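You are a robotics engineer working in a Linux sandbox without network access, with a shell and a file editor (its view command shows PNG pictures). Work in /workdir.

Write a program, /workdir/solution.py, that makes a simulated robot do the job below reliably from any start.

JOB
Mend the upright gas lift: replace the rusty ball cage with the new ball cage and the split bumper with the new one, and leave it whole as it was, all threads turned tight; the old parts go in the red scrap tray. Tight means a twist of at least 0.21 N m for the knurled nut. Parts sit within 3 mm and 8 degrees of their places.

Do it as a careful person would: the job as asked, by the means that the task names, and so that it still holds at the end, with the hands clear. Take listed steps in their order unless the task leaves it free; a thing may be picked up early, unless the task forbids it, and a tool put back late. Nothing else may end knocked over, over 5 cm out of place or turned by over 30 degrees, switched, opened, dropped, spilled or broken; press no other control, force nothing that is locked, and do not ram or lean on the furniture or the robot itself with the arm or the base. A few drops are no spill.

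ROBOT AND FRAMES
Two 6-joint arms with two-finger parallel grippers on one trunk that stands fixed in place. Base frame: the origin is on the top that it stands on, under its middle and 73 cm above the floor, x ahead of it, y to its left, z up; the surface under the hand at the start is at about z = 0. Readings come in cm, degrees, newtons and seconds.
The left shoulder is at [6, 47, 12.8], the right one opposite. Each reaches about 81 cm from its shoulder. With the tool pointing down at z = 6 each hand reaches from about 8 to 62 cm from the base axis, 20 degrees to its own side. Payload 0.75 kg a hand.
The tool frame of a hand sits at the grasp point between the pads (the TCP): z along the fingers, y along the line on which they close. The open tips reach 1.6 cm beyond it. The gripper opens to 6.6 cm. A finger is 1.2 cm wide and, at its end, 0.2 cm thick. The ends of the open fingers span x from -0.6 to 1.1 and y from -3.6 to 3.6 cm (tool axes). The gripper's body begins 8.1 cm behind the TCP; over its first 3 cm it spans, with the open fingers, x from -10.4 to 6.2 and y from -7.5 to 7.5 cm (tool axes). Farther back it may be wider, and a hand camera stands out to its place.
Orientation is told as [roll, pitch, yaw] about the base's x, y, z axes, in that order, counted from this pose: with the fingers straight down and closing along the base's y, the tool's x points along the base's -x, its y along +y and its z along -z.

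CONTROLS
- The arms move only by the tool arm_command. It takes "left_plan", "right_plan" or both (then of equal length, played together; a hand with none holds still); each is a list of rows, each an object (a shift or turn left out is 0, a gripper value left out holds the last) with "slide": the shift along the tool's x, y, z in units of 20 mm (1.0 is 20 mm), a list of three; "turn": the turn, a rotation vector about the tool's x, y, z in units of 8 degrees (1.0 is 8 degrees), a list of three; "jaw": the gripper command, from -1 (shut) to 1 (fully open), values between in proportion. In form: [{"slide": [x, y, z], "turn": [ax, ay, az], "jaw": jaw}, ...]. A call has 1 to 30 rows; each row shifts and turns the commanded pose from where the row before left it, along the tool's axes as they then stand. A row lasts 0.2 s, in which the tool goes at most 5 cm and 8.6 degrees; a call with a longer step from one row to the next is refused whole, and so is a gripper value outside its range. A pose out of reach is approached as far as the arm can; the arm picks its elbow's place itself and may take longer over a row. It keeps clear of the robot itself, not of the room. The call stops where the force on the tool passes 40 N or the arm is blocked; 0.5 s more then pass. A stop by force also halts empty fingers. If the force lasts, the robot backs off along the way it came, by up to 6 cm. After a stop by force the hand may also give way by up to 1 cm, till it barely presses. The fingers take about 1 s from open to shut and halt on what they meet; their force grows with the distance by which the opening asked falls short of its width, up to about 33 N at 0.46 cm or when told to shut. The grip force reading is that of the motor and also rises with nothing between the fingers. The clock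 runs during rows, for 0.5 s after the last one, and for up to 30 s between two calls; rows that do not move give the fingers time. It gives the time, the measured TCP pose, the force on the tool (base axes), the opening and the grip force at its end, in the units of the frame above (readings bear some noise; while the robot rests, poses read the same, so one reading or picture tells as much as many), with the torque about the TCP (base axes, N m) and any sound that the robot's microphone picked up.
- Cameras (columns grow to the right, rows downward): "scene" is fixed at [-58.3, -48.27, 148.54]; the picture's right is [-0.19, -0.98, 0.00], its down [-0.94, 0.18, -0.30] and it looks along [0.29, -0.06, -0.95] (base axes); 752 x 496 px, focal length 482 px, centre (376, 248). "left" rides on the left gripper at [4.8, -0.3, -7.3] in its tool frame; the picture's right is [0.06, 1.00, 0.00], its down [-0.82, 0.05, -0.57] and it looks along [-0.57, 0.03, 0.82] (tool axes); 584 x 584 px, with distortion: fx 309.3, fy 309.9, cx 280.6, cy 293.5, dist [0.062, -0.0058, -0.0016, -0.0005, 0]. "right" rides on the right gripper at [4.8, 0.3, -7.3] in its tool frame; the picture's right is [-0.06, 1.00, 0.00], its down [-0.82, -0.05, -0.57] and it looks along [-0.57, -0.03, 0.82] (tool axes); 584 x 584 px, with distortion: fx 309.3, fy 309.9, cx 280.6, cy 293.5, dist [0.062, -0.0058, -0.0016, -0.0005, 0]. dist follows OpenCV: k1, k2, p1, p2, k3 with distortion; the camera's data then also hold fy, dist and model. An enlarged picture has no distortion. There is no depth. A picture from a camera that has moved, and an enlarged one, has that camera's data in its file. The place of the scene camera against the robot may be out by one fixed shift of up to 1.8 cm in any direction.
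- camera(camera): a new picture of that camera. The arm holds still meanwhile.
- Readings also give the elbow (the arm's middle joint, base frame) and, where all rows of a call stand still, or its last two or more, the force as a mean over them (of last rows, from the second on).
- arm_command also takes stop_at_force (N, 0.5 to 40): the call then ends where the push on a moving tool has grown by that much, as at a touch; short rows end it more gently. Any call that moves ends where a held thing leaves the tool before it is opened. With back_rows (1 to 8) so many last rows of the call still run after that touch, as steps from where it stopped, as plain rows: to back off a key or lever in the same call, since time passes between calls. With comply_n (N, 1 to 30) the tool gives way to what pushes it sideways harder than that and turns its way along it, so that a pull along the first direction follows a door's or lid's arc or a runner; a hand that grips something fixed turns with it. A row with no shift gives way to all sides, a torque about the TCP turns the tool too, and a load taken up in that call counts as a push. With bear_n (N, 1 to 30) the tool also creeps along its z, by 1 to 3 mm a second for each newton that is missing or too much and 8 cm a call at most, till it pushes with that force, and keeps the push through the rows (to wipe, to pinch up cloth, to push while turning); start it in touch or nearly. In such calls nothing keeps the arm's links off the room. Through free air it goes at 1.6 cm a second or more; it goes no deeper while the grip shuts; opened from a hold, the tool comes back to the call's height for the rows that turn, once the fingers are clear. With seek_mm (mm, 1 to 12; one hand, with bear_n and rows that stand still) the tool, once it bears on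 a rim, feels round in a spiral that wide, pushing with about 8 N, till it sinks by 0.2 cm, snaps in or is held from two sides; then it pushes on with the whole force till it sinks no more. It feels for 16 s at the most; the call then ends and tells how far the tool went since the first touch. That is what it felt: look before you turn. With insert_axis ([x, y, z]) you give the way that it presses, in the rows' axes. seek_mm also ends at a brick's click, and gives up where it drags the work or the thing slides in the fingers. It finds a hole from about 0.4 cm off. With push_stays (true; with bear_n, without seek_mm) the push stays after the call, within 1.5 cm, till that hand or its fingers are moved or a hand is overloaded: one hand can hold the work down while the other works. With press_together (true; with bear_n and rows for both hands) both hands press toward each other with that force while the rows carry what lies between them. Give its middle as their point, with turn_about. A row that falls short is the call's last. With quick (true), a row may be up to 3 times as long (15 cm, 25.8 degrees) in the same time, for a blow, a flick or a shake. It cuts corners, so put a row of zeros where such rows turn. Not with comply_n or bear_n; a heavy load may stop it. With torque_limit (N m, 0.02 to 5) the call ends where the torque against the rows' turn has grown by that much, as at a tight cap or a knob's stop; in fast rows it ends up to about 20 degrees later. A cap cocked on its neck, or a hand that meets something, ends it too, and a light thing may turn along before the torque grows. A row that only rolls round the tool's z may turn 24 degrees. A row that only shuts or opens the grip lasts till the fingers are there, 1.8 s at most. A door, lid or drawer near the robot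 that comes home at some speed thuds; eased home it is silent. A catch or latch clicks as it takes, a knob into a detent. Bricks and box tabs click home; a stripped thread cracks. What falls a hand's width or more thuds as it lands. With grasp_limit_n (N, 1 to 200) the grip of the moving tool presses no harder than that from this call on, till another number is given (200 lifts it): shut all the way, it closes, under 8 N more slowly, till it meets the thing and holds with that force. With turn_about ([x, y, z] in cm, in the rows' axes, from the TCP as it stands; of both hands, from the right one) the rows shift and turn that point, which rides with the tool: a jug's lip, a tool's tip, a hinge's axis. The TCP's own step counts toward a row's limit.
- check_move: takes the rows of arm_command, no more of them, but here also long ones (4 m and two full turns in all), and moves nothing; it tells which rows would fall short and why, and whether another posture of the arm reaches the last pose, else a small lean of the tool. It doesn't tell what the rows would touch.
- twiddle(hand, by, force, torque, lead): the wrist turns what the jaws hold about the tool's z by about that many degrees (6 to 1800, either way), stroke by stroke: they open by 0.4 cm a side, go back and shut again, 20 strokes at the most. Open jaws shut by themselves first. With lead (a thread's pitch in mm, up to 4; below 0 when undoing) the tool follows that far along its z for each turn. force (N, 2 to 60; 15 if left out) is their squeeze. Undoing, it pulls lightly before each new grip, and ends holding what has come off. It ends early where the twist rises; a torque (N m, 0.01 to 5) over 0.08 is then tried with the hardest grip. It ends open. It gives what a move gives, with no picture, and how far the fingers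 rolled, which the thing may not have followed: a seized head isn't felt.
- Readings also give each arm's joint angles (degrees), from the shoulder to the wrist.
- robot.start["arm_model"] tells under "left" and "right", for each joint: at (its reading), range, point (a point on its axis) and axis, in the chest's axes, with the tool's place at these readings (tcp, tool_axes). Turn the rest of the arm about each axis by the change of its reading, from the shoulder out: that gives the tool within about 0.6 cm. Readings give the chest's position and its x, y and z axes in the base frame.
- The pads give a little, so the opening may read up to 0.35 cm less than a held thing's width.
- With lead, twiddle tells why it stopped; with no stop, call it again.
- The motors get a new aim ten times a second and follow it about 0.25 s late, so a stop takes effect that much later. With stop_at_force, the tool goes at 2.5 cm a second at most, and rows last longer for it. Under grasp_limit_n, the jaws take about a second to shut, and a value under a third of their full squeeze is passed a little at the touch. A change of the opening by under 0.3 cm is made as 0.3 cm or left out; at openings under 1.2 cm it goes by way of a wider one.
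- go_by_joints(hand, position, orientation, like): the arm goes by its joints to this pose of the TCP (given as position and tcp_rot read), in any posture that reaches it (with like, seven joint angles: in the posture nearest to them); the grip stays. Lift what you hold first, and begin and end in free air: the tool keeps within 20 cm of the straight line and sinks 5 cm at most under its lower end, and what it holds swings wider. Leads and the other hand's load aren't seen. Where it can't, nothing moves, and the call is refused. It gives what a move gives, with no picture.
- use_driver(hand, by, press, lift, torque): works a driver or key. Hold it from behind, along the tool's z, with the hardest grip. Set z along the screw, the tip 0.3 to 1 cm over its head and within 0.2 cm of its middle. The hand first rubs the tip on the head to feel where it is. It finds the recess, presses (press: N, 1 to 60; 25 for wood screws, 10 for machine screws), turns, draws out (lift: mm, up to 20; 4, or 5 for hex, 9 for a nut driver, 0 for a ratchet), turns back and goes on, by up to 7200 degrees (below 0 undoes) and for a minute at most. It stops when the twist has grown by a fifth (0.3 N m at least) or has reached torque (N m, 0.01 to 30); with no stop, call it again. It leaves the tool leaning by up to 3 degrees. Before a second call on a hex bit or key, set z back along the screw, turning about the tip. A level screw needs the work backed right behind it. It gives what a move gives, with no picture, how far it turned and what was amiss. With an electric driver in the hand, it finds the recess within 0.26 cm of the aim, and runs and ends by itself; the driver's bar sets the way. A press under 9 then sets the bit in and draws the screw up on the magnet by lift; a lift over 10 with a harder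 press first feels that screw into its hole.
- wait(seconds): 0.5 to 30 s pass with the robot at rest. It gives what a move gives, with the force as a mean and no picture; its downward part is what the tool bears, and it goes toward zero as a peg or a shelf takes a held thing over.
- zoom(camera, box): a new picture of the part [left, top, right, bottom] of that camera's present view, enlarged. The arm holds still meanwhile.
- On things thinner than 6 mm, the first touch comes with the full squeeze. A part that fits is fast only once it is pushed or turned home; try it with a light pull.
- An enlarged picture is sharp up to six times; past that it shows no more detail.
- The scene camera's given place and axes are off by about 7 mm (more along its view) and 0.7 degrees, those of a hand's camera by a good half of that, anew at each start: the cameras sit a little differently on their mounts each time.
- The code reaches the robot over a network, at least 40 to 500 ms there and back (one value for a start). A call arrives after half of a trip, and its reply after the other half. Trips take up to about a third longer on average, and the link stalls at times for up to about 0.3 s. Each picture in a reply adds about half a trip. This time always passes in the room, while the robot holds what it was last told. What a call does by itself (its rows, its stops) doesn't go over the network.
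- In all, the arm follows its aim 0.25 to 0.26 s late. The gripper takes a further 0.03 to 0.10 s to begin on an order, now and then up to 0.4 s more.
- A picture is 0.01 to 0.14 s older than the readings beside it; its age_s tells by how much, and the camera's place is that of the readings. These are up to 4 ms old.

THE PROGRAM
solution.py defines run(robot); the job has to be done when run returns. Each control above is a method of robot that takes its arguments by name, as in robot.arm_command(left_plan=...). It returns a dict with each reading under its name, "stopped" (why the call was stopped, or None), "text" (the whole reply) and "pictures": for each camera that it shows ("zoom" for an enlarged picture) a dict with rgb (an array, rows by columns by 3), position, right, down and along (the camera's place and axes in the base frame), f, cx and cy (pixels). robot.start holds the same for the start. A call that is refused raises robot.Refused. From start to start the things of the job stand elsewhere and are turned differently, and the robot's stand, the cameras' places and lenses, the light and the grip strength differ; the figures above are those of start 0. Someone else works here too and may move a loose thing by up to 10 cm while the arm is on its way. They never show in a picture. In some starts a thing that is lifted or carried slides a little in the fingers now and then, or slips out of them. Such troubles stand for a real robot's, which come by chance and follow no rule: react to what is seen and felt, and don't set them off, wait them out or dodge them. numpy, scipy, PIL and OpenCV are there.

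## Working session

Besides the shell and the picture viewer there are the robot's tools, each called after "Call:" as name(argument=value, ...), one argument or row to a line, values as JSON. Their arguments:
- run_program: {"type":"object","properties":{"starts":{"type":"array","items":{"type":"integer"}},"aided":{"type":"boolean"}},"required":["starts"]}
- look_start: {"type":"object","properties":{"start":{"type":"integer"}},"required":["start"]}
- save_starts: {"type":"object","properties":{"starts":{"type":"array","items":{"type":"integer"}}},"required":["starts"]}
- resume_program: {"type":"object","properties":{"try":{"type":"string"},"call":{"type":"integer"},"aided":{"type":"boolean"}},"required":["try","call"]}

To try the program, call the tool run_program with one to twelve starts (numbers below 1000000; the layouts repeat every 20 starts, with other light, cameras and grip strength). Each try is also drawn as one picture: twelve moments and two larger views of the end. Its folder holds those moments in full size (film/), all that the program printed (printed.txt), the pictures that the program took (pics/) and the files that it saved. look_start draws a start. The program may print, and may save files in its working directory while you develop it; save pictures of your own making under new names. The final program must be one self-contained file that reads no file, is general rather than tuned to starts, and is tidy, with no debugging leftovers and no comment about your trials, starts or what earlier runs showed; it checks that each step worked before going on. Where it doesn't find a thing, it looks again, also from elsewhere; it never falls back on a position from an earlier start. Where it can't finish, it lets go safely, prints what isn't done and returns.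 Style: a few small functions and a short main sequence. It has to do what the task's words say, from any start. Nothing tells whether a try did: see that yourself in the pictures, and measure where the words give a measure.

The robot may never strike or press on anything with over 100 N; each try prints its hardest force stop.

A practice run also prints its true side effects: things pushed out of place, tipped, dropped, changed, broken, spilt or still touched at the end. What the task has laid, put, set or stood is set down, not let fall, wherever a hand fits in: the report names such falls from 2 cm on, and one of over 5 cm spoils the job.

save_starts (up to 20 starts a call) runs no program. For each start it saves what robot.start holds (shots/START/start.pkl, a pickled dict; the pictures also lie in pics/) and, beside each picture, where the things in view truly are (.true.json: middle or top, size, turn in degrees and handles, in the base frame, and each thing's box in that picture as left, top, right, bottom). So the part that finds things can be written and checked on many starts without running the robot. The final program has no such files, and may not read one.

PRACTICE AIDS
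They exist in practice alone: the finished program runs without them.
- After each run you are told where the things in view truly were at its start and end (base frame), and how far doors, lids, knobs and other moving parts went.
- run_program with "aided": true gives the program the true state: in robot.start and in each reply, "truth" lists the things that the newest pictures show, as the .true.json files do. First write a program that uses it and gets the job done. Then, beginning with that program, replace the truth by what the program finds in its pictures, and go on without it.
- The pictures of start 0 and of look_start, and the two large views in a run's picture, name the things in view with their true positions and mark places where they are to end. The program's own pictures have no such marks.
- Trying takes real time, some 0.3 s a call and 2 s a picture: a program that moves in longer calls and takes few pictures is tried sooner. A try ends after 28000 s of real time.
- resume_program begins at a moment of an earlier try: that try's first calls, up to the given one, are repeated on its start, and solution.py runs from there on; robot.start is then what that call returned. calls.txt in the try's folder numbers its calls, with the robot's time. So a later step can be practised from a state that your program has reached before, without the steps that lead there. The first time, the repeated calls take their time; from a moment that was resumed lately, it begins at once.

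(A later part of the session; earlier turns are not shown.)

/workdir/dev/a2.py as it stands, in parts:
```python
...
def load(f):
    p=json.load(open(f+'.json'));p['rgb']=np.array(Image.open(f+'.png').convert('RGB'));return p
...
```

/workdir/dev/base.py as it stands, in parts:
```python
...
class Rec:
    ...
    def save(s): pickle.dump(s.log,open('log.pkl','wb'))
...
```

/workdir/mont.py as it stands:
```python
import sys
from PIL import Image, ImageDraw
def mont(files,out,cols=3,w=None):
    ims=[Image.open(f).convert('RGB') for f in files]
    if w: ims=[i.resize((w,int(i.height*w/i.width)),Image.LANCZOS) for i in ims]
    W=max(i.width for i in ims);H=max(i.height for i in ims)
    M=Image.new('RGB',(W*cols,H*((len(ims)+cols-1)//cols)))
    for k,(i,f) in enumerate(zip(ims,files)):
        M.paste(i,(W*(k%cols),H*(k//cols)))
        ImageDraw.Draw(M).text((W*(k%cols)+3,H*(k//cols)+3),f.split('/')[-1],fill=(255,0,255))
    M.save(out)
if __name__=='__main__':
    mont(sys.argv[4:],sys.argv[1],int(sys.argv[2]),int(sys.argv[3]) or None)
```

Call:
run_program(
  starts=[8],
  aided=true,
)

```text
start 8: the program crashed; ended at 353 s after 214 calls; force stops 0; side effects: gl piston is still touched; picture: runs/010_start8/film.png
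truly, at the start (base frame, cm): new bumper middle [26.5, -6.0, 2.9], turned -90.0 degrees; new ball cage middle [26.5, 1.0, 2.4], turned -90.0 degrees; outer tube middle [30.5, 14.0, 12.6], turned -90.0 degrees; knurled nut middle [30.5, 14.0, 18.6], turned -90.0 degrees; red scrap tray top [38.5, -5.0, 1.6], turned -90.0 degrees; piston stand middle [30.5, 14.0, 10.3], turned -90.0 degrees; red scrap tray middle [38.5, -5.0, 2.7], turned -90.0 degrees; repair kit board middle [33.5, 14.0, 1.4], turned -90.0 degrees; gas lift leaflet middle [60.4, 13.0, 13.3], turned -88.0 degrees
truly, at the end (base frame, cm): new bumper middle [26.5, -6.0, 2.9], turned -90.0 degrees; bearing washer middle [42.5, 29.0, 3.3], turned -98.0 degrees; new ball cage middle [26.5, 1.0, 2.4], turned -90.0 degrees; bearing washer middle [22.6, 28.6, 1.5], turned -90.0 degrees; outer tube middle [32.1, 40.7, 6.6], turned -89.0 degrees; knurled nut middle [32.5, 28.8, 1.9], turned -77.0 degrees; rusty ball cage middle [22.9, 1.8, 1.6], turned -90.0 degrees; split bumper middle [42.5, 28.9, 2.1], turned -95.0 degrees; red scrap tray top [38.5, -5.0, 1.6], turned -90.0 degrees; piston stand middle [30.2, 14.3, 14.0], turned -104.0 degrees; repair kit board middle [33.5, 14.0, 1.4], turned -90.0 degrees; red scrap tray middle [38.5, -5.0, 2.7], turned -90.0 degrees; gas lift leaflet middle [60.4, 13.0, 13.3], turned -88.0 degrees
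Traceback (most recent call last):
  File "solution.py", line 453, in run
    try: _run(REC)
         ~~~~^^^^^
  File "solution.py", line 400, in run
    carry(to,24);S(L,'park');L.jaws(4.2);L.move(L.place+5*UP);L.look();T('stand','washer','cage','bumper')
    ~~~~~^^^^^^^
  File "solution.py", line 366, in carry
    L.move(np.r_[L.place[:2],high],step=1.5);L.move(np.r_[to[:2],high]);L.move(to+2*UP);L.move(to+.5*UP,step=.6);L.settle(to,.15,.1)
                                             ~~~~~~^^^^^^^^^^^^^^^^^^^^
  File "solution.py", line 258, in move
    angles = self.inverse(self.place + share * (place - self.place), spin(share * turn) @ self.axes, angles)
  File "solution.py", line 222, in inverse
    raise Trouble("a place is out of the arm's reach")
<run_path>.Trouble: a place is out of the arm's reach
```

```bash
cd /workdir && cat runs/010_start8/out.txt | tail -n +10 | sed 's/ sag .*//; s/ M \[[^]]*\]//; s/bearing //g; s/piston //g' | cut -c1-330 | grep -v "times; it has" | head -70; ls runs/010_start8/pics/*.png | xargs -n1 basename | tr '\n' ' '
```

```text
   #12 t 19.60 at [30.53 13.4 23.34] tilt [-0.19 -0.07 -0.14] gap 6.60 0.10 F [-7.3, 8.2, -4.3]
stand [30.43 13.39 0.81] [ 0.06 -0.04 0. ] 0.88
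   #16 t 27.30 at [30.38 13.26 20.14] tilt [ -0.43 0.39 142.18] gap 4.20 0.10 F [5.0, -6.5, 2.3]
True
   #19 t 31.40 at [30.41 13.38 19.49] tilt [ 0.58 -0.24 141.98] gap 4.20 0.10 F [2.7, -6.4, -0.6]
  rolled #21 t 36.50 at [30.47 13.24 19.57] tilt [ -0.17 0.31 111.09] gap 2.67 32.80 F [1.2, -1.6, -1.0]
  truth [('knurled nut', [30.5, 14.0, 18.7], -135.0, 0)]
  rolled #25 t 46.70 at [30.38 13.47 19.69] tilt [ 0.46 0.01 110.76] gap 2.85 33.10 F [3.4, -4.5, 1.6]
  truth [('knurled nut', [30.5, 14.0, 18.9], -168.0, 0)]
True
   #27 t 51.80 at [30.46 13.47 19.68] tilt [ 0.23 -0.12 142.69] gap 4.25 0.10 F [1.5, -1.9, -1.3]
  rolled #29 t 57.10 at [30.43 13.38 19.76] tilt [ 0. 0.18 110.67] gap 2.88 33.10 F [2.1, -2.9, 0.1]
  truth [('knurled nut', [30.5, 14.0, 19.0], 161.0, 0)]
  rolled #33 t 67.30 at [30.39 13.43 19.88] tilt [ 0.08 0.28 110.97] gap 2.70 33.00 F [3.2, -2.6, 3.1]
  truth [('knurled nut', [30.5, 14.0, 19.1], 132.0, 0)]
True
   #35 t 72.40 at [30.44 13.44 19.87] tilt [ -0.1 0.13 142.59] gap 4.20 0.10 F [2.1, -4.6, 0.5]
  rolled #37 t 77.50 at [30.45 13.29 19.99] tilt [ -0.76 0.3 110.98] gap 2.70 33.00 F [0.5, -1.0, -0.2]
  truth [('knurled nut', [30.5, 14.0, 19.2], 93.0, 0)]
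  rolled #41 t 87.80 at [30.4 13.45 20.08] tilt [ -0.41 0.19 110.97] gap 2.88 32.60 F [0.6, -1.6, 3.9]
  truth [('knurled nut', [30.5, 14.0, 19.3], 62.0, 0)]
True
   #44 t 94.20 at [30.45 13.33 20.22] tilt [ -0.7 0.49 141.78] gap 4.17 0.00 F [-1.2, 3.0, -5.3]
  rolled #46 t 99.30 at [30.37 13.28 20.36] tilt [ -0.89 0.1 111.06] gap 2.80 32.80 F [-1.5, 3.6, -0.3]
  truth [('knurled nut', [30.5, 14.0, 19.5], 33.0, 1)]
   #47 t 100.90 at [30.34 13.3 23.26] tilt [ 0.2 -0.07 112.23] gap 2.80 33.10 F [-3.7, 5.3, -4.5]
  truth [('knurled nut', [30.4, 14.0, 22.3], 34.0, 1)]
  park #54 t 115.20 at [32.39 28.34 2.97] tilt [ 0.39 0.74 -0.17] gap 2.80 32.60 F [-4.1, 2.0, 0.7]
  truth [('knurled nut', [32.6, 28.8, 2.0], -78.0, 1)]
  truth [('knurled nut', [32.5, 28.8, 1.9], -77.0, 0)]
  tube #65 t 133.50 at [30.86 13.37 16.07] tilt [ 0.31 0.09 -0.28] gap 4.95 33.10 F [0.0, -0.2, 3.8]
  truth [('outer tube', [30.5, 13.9, 12.6], -90.0, 0), ('stand', [30.5, 14.0, 10.3], -90.0, 0)]
  lift #67 t 136.70 at [30.79 13.44 18.67] tilt [0.82 0.32 0.35] gap 4.95 32.60 F [2.2, -1.3, -9.6]
  truth [('new bumper', [26.5, -6.0, 2.9], -90.0, 0), ('new ball cage', [26.5, 1.0, 2.4], -90.0, 0), ('outer tube', [30.4, 14.0, 15.2], -90.0, 0), ('stand', [30.5, 14.0, 10.3], -90.0, 0), ('washer', [30.5, 14.0, 17.2], -90.0, 0), ('rusty ball cage', [30.5, 14.0, 16.5], -90.0, 0)]
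  lift #69 t 140.10 at [30.7 13.38 22.03] tilt [ 0.41 0.32 -0.27] gap 4.95 32.40 F [-0.7, 0.2, -7.3]
  truth [('new bumper', [26.5, -6.0, 2.9], -90.0, 0), ('new ball cage', [26.5, 1.0, 2.4], -90.0, 0), ('outer tube', [30.4, 14.0, 18.6], -91.0, 0), ('stand', [30.5, 14.0, 10.3], -90.0, 0), ('washer', [30.5, 14.0, 17.2], -90.0, 0), ('rusty ball cage', [30.5, 14.0, 16.5], -90.0, 0)]
  lift #71 t 143.20 at [30.72 13.45 25.2 ] tilt [0.23 0.01 0.13] gap 4.95 33.00 F [-6.8, 9.6, -8.7]
  truth [('new bumper', [26.5, -6.0, 2.9], -90.0, 0), ('new ball cage', [26.5, 1.0, 2.4], -90.0, 0), ('outer tube', [30.4, 14.1, 21.7], -90.0, 1), ('stand', [30.5, 14.0, 10.3], -90.0, 0), ('washer', [30.5, 14.0, 17.2], -90.0, 0), ('rusty ball cage', [30.5, 14.0, 16.5], -90.0, 0), ('split bumper', [30.5, 14.0, 14.6], -90.0, 0)]
  lift #73 t 146.60 at [30.76 13.39 29.19] tilt [ 0.06 -0.14 -0.16] gap 4.95 32.60 F [-7.5, 10.0, -10.7]
  truth [('new bumper', [26.5, -6.0, 2.9], -90.0, 0), ('new ball cage', [26.5, 1.0, 2.4], -90.0, 0), ('outer tube', [30.4, 14.0, 25.7], -90.0, 1), ('stand', [30.5, 14.0, 10.3], -90.0, 0), ('washer', [30.5, 14.0, 17.2], -90.0, 0), ('rusty ball cage', [30.5, 14.0, 16.5], -90.0, 0), ('split bumper', [30.5, 14.0, 14.6], -90.0, 0)]
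  park #82 t 161.40 at [32.77 40.48 10.37] tilt [-0.49 0.95 0.83] gap 4.95 32.10 F [-4.0, 0.3, -2.7]
  truth [('outer tube', [32.2, 40.8, 6.8], -89.0, 1)]
  truth [('outer tube', [32.1, 40.7, 6.6], -89.0, 0)]
[{'name': 'new bumper', 'centre': [26.5, -6.0, 2.9], 'size': [2.5, 2.5, 1.8], 'yaw': -90.0, 'tilt': 0, 'foot_top_z': [2.0, 3.8]}, {'name': 'new ball cage', 'centre': [26.5, 1.0, 2.4], 'size': [2.6, 2.6, 0.8], 'yaw': -90.0, 'tilt': 0, 'foot_top_z': [2.0, 2.8]}, {'name': 'outer tube', 'centre': [32.1, 40.7, 6.6], 'size': [5.0, 5.0
True
  w1 #106 t 191.40 at [30.72 13.4 18.24] tilt [ 0.51 0.41 -0.12] gap 2.48 33.10 F [7.3, -9.4, 2.8]
  up #108 t 195.50 at [30.74 13.48 22.64] tilt [0.11 0.02 0.1 ] gap 2.48 33.00 F [-1.1, 1.2, -5.1]
  truth [('new bumper', [26.5, -6.0, 2.9], -90.0, 0), ('new ball cage', [26.5, 1.0, 2.4], -90.0, 0), ('stand', [30.5, 14.0, 10.3], -90.0, 0), ('washer', [30.5, 14.1, 21.6], -90.0, 0), ('rusty ball cage', [30.5, 14.0, 16.5], -90.0, 0), ('split bumper', [30.5, 14.0, 14.6], -90.0, 0)]
  park #126 t 221.80 at [22.77 28.29 2.67] tilt [0.74 0.98 0.53] gap 2.48 33.20 F [-6.2, 3.0, 14.2]
  truth [('new bumper', [26.5, -6.0, 2.9], -90.0, 0), ('new ball cage', [26.5, 1.0, 2.4], -90.0, 0), ('stand', [30.5, 14.0, 10.3], -90.0, 0), ('washer', [22.5, 28.6, 1.5], -90.0, 0), ('rusty ball cage', [30.5, 14.0, 16.5], -90.0, 0), ('split bumper', [30.5, 14.0, 14.6], -90.0, 0)]
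True
  cage #143 t 246.00 at [30.71 13.39 17.42] tilt [ 0.51 0.1 -0.26] gap 2.48 32.40 F [6.9, -8.3, 2.5]
  up #145 t 250.40 at [30.79 13.33 22.66] tilt [ 0.02 -0.17 0.21] gap 2.48 33.10 F [-1.9, 2.3, -4.8]
  truth [('new bumper', [26.5, -6.0, 2.9], -90.0, 0), ('new ball cage', [26.5, 1.0, 2.4], -90.0, 0), ('stand', [30.5, 14.0, 10.3], -90.0, 0), ('washer', [22.5, 28.6, 1.5], -90.0, 0), ('rusty ball cage', [30.6, 13.9, 21.8], -90.0, 0), ('split bumper', [30.5, 14.0, 14.6], -90.0, 0)]
  park #156 t 267.10 at [22.85 1.37 2.54] tilt [ 0.49 -0.32 -0.59] gap 2.48 32.80 F [4.0, -9.0, -0.9]
  truth [('new bumper', [26.5, -6.0, 2.9], -90.0, 0), ('new ball cage', [26.5, 1.0, 2.4], -90.0, 0), ('stand', [30.5, 14.0, 10.3], -90.0, 0), ('washer', [30.5, 14.0, 15.8], -91.0, 0), ('rusty ball cage', [22.9, 1.8, 1.6], -90.0, 0), ('split bumper', [30.5, 14.0, 14.6], -90.0, 0)]
True
  w2 #175 t 293.60 at [30.72 13.4 16.76] tilt [0.32 0.41 0.17] gap 2.48 33.10 F [3.0, -4.8, -0.1]
  up #177 t 298.30 at [30.78 13.41 22.65] tilt [-0.09 -0.27 0.01] gap 2.48 32.90 F [-0.5, 1.6, -4.7]
  truth [('new bumper', [26.5, -6.0, 2.9], -90.0, 0), ('new ball cage', [26.5, 1.0, 2.4], -90.0, 0), ('stand', [30.5, 14.0, 10.3], -90.0, 0), ('washer', [22.5, 28.6, 1.5], -90.0, 0), ('rusty ball cage', [22.9, 1.8, 1.6], -90.0, 0), ('split bumper', [30.6, 14.0, 20.5], -91.0, 1)]
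  park #195 t 324.80 at [43.13 28.21 3.14] tilt [-0.53 -0.69 0.06] gap 2.38 33.00 F [2.7, -0.9, 22.1]
  truth [('new bumper', [26.5, -6.0, 2.9], -90.0, 0), ('new ball cage', [26.5, 1.0, 2.4], -90.0, 0), ('stand', [30.5, 14.0, 10.3], -90.0, 0), ('washer', [42.5, 29.0, 3.3], -98.0, 0), ('rusty ball cage', [22.9, 1.7, 1.6], -90.0, 0), ('split bumper', [42.5, 28.9, 2.1], -95.0, 0)]
True
  bumper #207 t 342.50 at [30.8 13.46 15.54] tilt [0.52 0.19 0.05] gap 0.97 33.10 F [0.1, 0.1, 3.0]
  up #209 t 347.50 at [30.55 13.57 20.52] tilt [ 2.53 1.8 -0.06] gap 0.95 32.80 F [-4.9, 7.9, -28.3]
  truth [('new bumper', [26.5, -6.0, 2.9], -90.0, 0), ('new ball cage', [26.5, 1.0, 2.4], -90.0, 0), ('stand', [30.2, 14.4, 12.1], -104.0, 2), ('washer', [22.6, 28.6, 1.5], -90.0, 0), ('rusty ball cage', [22.9, 1.8, 1.6], -90.0, 0), ('split bumper', [42.5, 28.9, 2.1], -95.0, 0)]
Traceback (most recent call last):
  File "solution.py", line 453, in run
    try: _run(REC)
         ~~~~^^^^^
000_left.png 000_right.png 000_scene.png 005_left.png 006_left.png 008_left.png 011_left.png 013_left.png 015_left.png 078_left.png 083_left.png 084_left.png 085_zoom.png 089_left.png 091_zoom.png 093_zoom.png 096_zoom.png 098_zoom.png 099_left.png 101_left.png 109_left.png 112_left.png 116_left.png 117_left.png 118_zoom.png 119_zoom.png 120_zoom.png 124_left.png 125_left.png 126_zoom.png 134_zoom.png 136_left.png 138_left.png 139_left.png 140_zoom.png 161_left.png 165_left.png 166_left.png 168_zoom.png 175_zoom.png 177_left.png 180_left.png 181_left.png 182_zoom.png 194_left.png 199_left.png 200_left.png 201_zoom.png 211_zoom.png 213_left.png 215_left.png 216_left.png 217_zoom.png 237_left.png 241_left.png 242_left.png 243_zoom.png 245_zoom.png 247_left.png 250_left.png 251_left.png 252_zoom.png 
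```

```bash
cd /workdir && R=runs/010_start8/pics && python3 mont.py m.png 3 520 $R/096_zoom.png $R/119_zoom.png $R/120_zoom.png $R/134_zoom.png $R/175_zoom.png $R/211_zoom.png $R/245_zoom.png $R/098_zoom.png; python3 mont.py m2.png 4 400 $R/089_left.png $R/099_left.png $R/101_left.png $R/112_left.png $R/118_zoom.png $R/168_zoom.png $R/201_zoom.png $R/243_zoom.png $R/140_zoom.png $R/182_zoom.png $R/217_zoom.png $R/241_left.png
```

```text
(no output)
```

View /workdir/m.png

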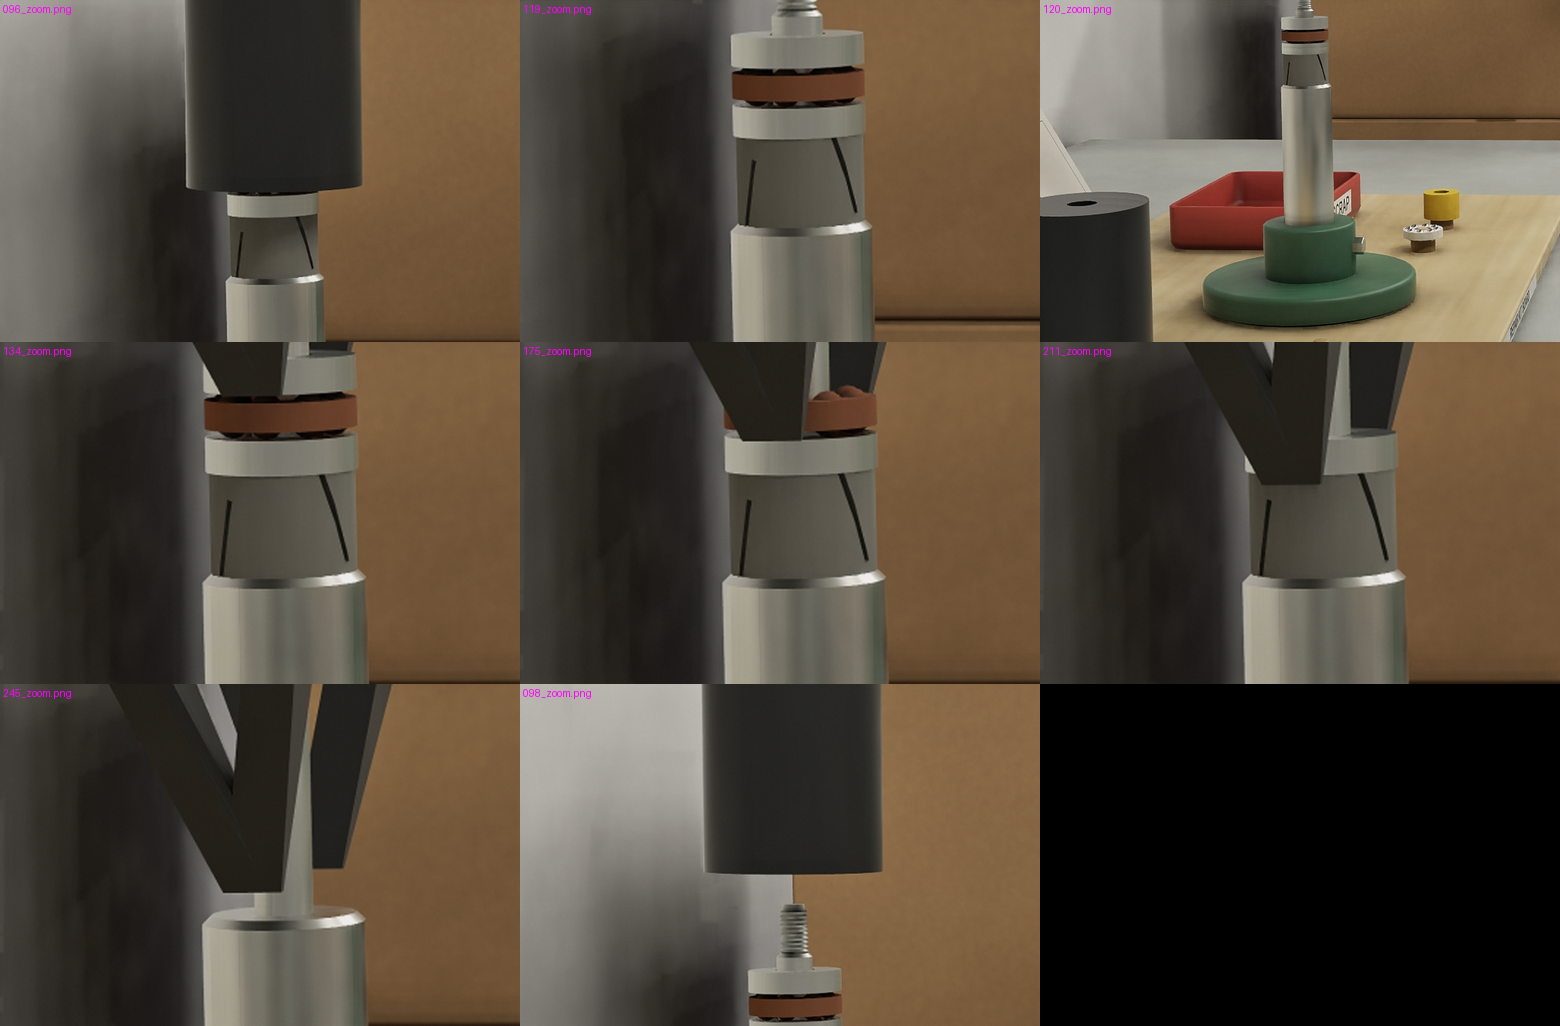

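View /workdir/m2.png

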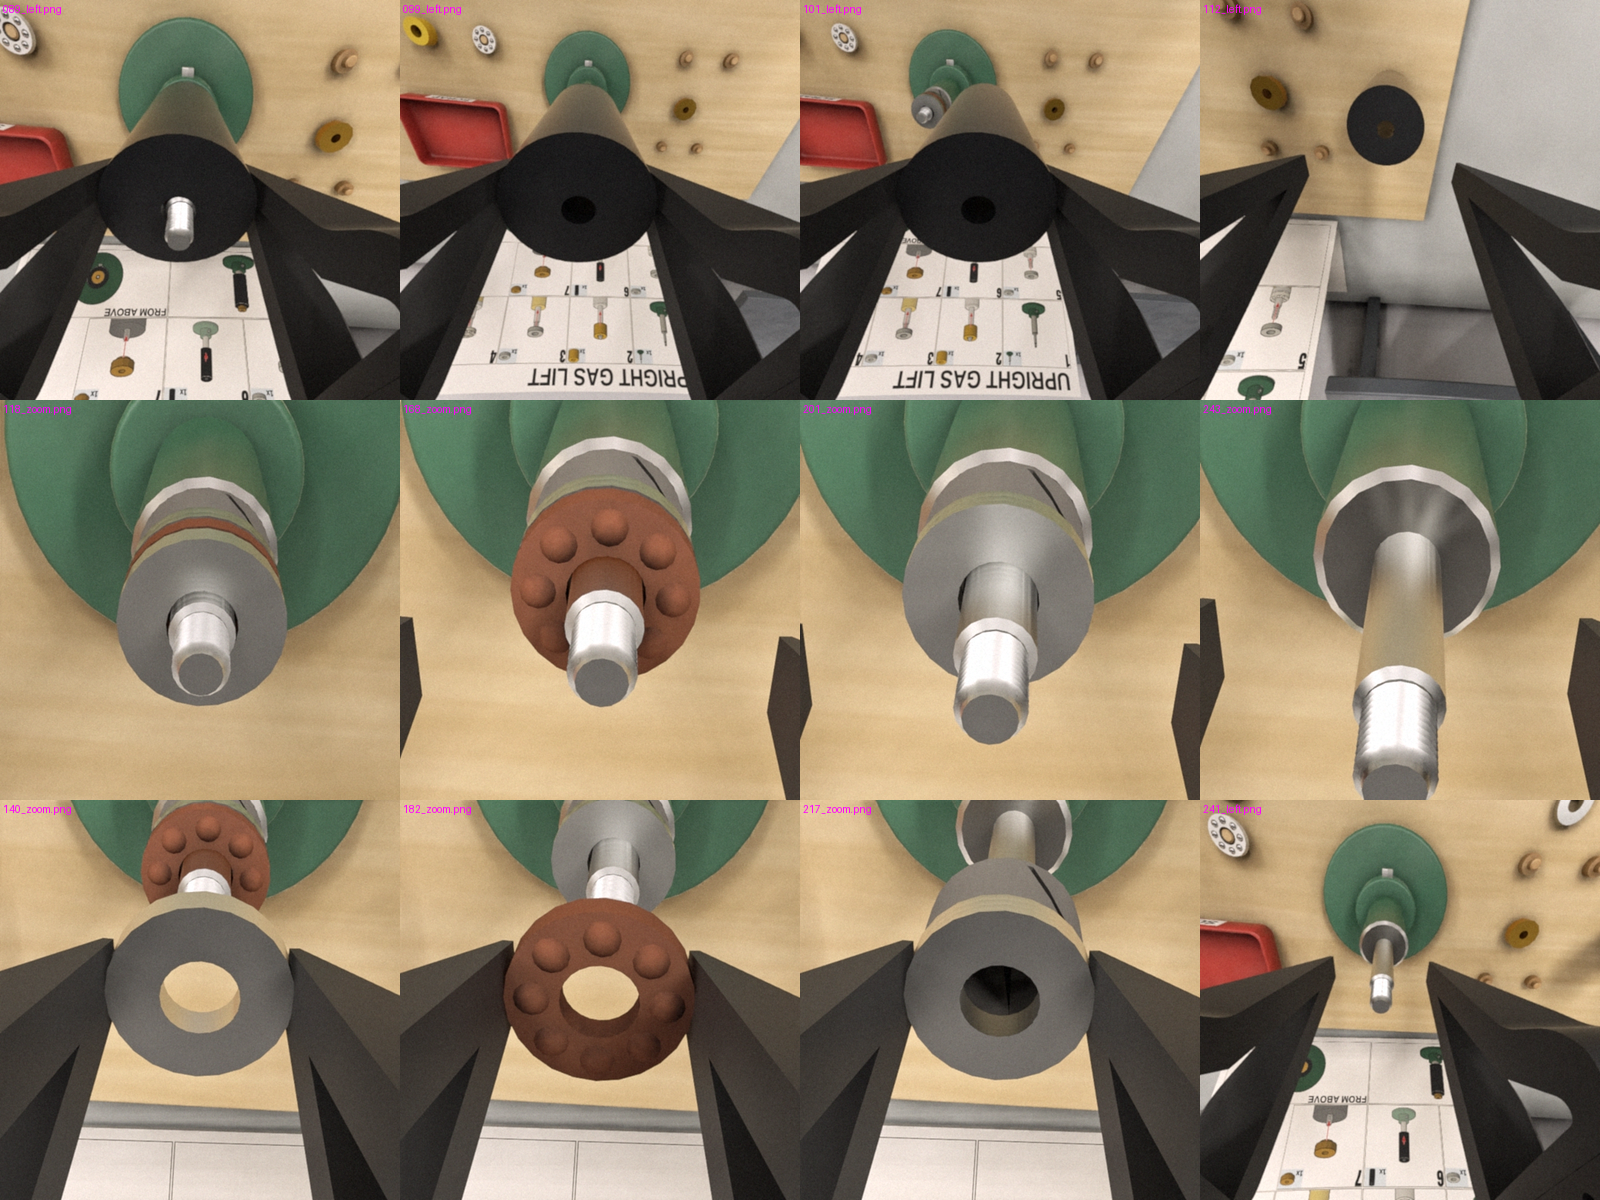

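```bash
cd /workdir && python3 - <<'E'
import pickle,numpy as np
from PIL import Image
ims=[]
for i in range(20):
    s=pickle.load(open(f'shots/{i}/start.pkl','rb'))
    ims.append(np.hstack([np.array(Image.fromarray(s['pictures'][h]['rgb'][:330]).resize((200,113))) for h in('right','left')]))
    if i<20: print(i,s['left_position'],s['right_position'],s['chest position'])
Image.fromarray(np.vstack([np.hstack(ims[k:k+4]) for k in range(0,20,4)])).save('m.png')
m=s['arm_model']['left'];print(m['tcp'],m['point'],m['range'])
E
```

```text
0 [31.03, 17.06, 26.89] [26.27, -11.77, 29.5] [-0.01, 0.0, 12.8]
1 [33.75, 24.73, 26.88] [28.41, -4.01, 26.72] [-0.01, -0.01, 12.79]
2 [29.87, 19.07, 26.86] [27.62, -7.93, 26.72] [-0.0, 0.01, 12.8]
3 [29.54, 19.49, 26.86] [28.43, -3.92, 26.71] [0.0, -0.01, 12.79]
4 [29.99, 18.85, 29.73] [27.94, -6.72, 26.78] [0.01, -0.0, 12.79]
5 [29.8, 19.11, 26.93] [28.04, -6.39, 26.7] [-0.03, 0.01, 12.8]
6 [27.47, 22.41, 30.57] [28.07, -5.98, 26.69] [0.0, 0.0, 12.8]
7 [30.08, 18.67, 26.91] [28.24, -5.16, 26.75] [-0.01, -0.02, 12.81]
8 [33.67, 24.84, 26.91] [28.37, -4.46, 26.73] [-0.02, 0.0, 12.81]
9 [32.18, 26.85, 26.86] [28.28, -5.34, 26.73] [0.01, 0.01, 12.8]
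10 [26.27, 12.29, 31.01] [32.92, -12.58, 26.76] [0.0, 0.0, 12.8]
11 [31.71, 15.62, 26.8] [32.87, -12.6, 26.82] [0.0, 0.0, 12.8]
12 [30.54, 17.74, 26.84] [28.13, -6.04, 26.68] [-0.01, 0.02, 12.79]
13 [27.11, 10.21, 30.56] [33.67, -10.18, 26.73] [-0.01, -0.01, 12.79]
14 [29.47, 19.73, 26.88] [28.2, -5.34, 26.69] [-0.01, 0.0, 12.79]
15 [32.15, 14.75, 26.82] [33.33, -11.24, 26.75] [-0.01, 0.0, 12.79]
16 [30.39, 18.2, 29.1] [28.39, -4.43, 26.73] [0.0, -0.02, 12.81]
17 [33.86, 24.66, 26.88] [28.27, -4.86, 26.73] [0.01, -0.0, 12.78]
18 [27.56, 22.4, 31.87] [27.59, -8.08, 26.73] [-0.0, -0.01, 12.8]
19 [29.38, 19.71, 26.88] [28.59, -2.79, 26.71] [-0.03, -0.01, 12.81]
[29.38, 19.73, 14.09] [[6.0, 47.0, -4.8], [6.0, 47.0, 0.0], [6.0, 47.0, 0.0], [10.32, 41.97, 29.86], [23.22, 26.94, 32.66], [29.66, 19.42, 34.06], [29.51, 19.59, 23.59]] [[-175.0, 175.0], [-104.0, 70.0], [0.0, 0.0], [2.0, 178.0], [-175.0, 175.0], [-105.0, 126.0], [-175.0, 175.0]]
```

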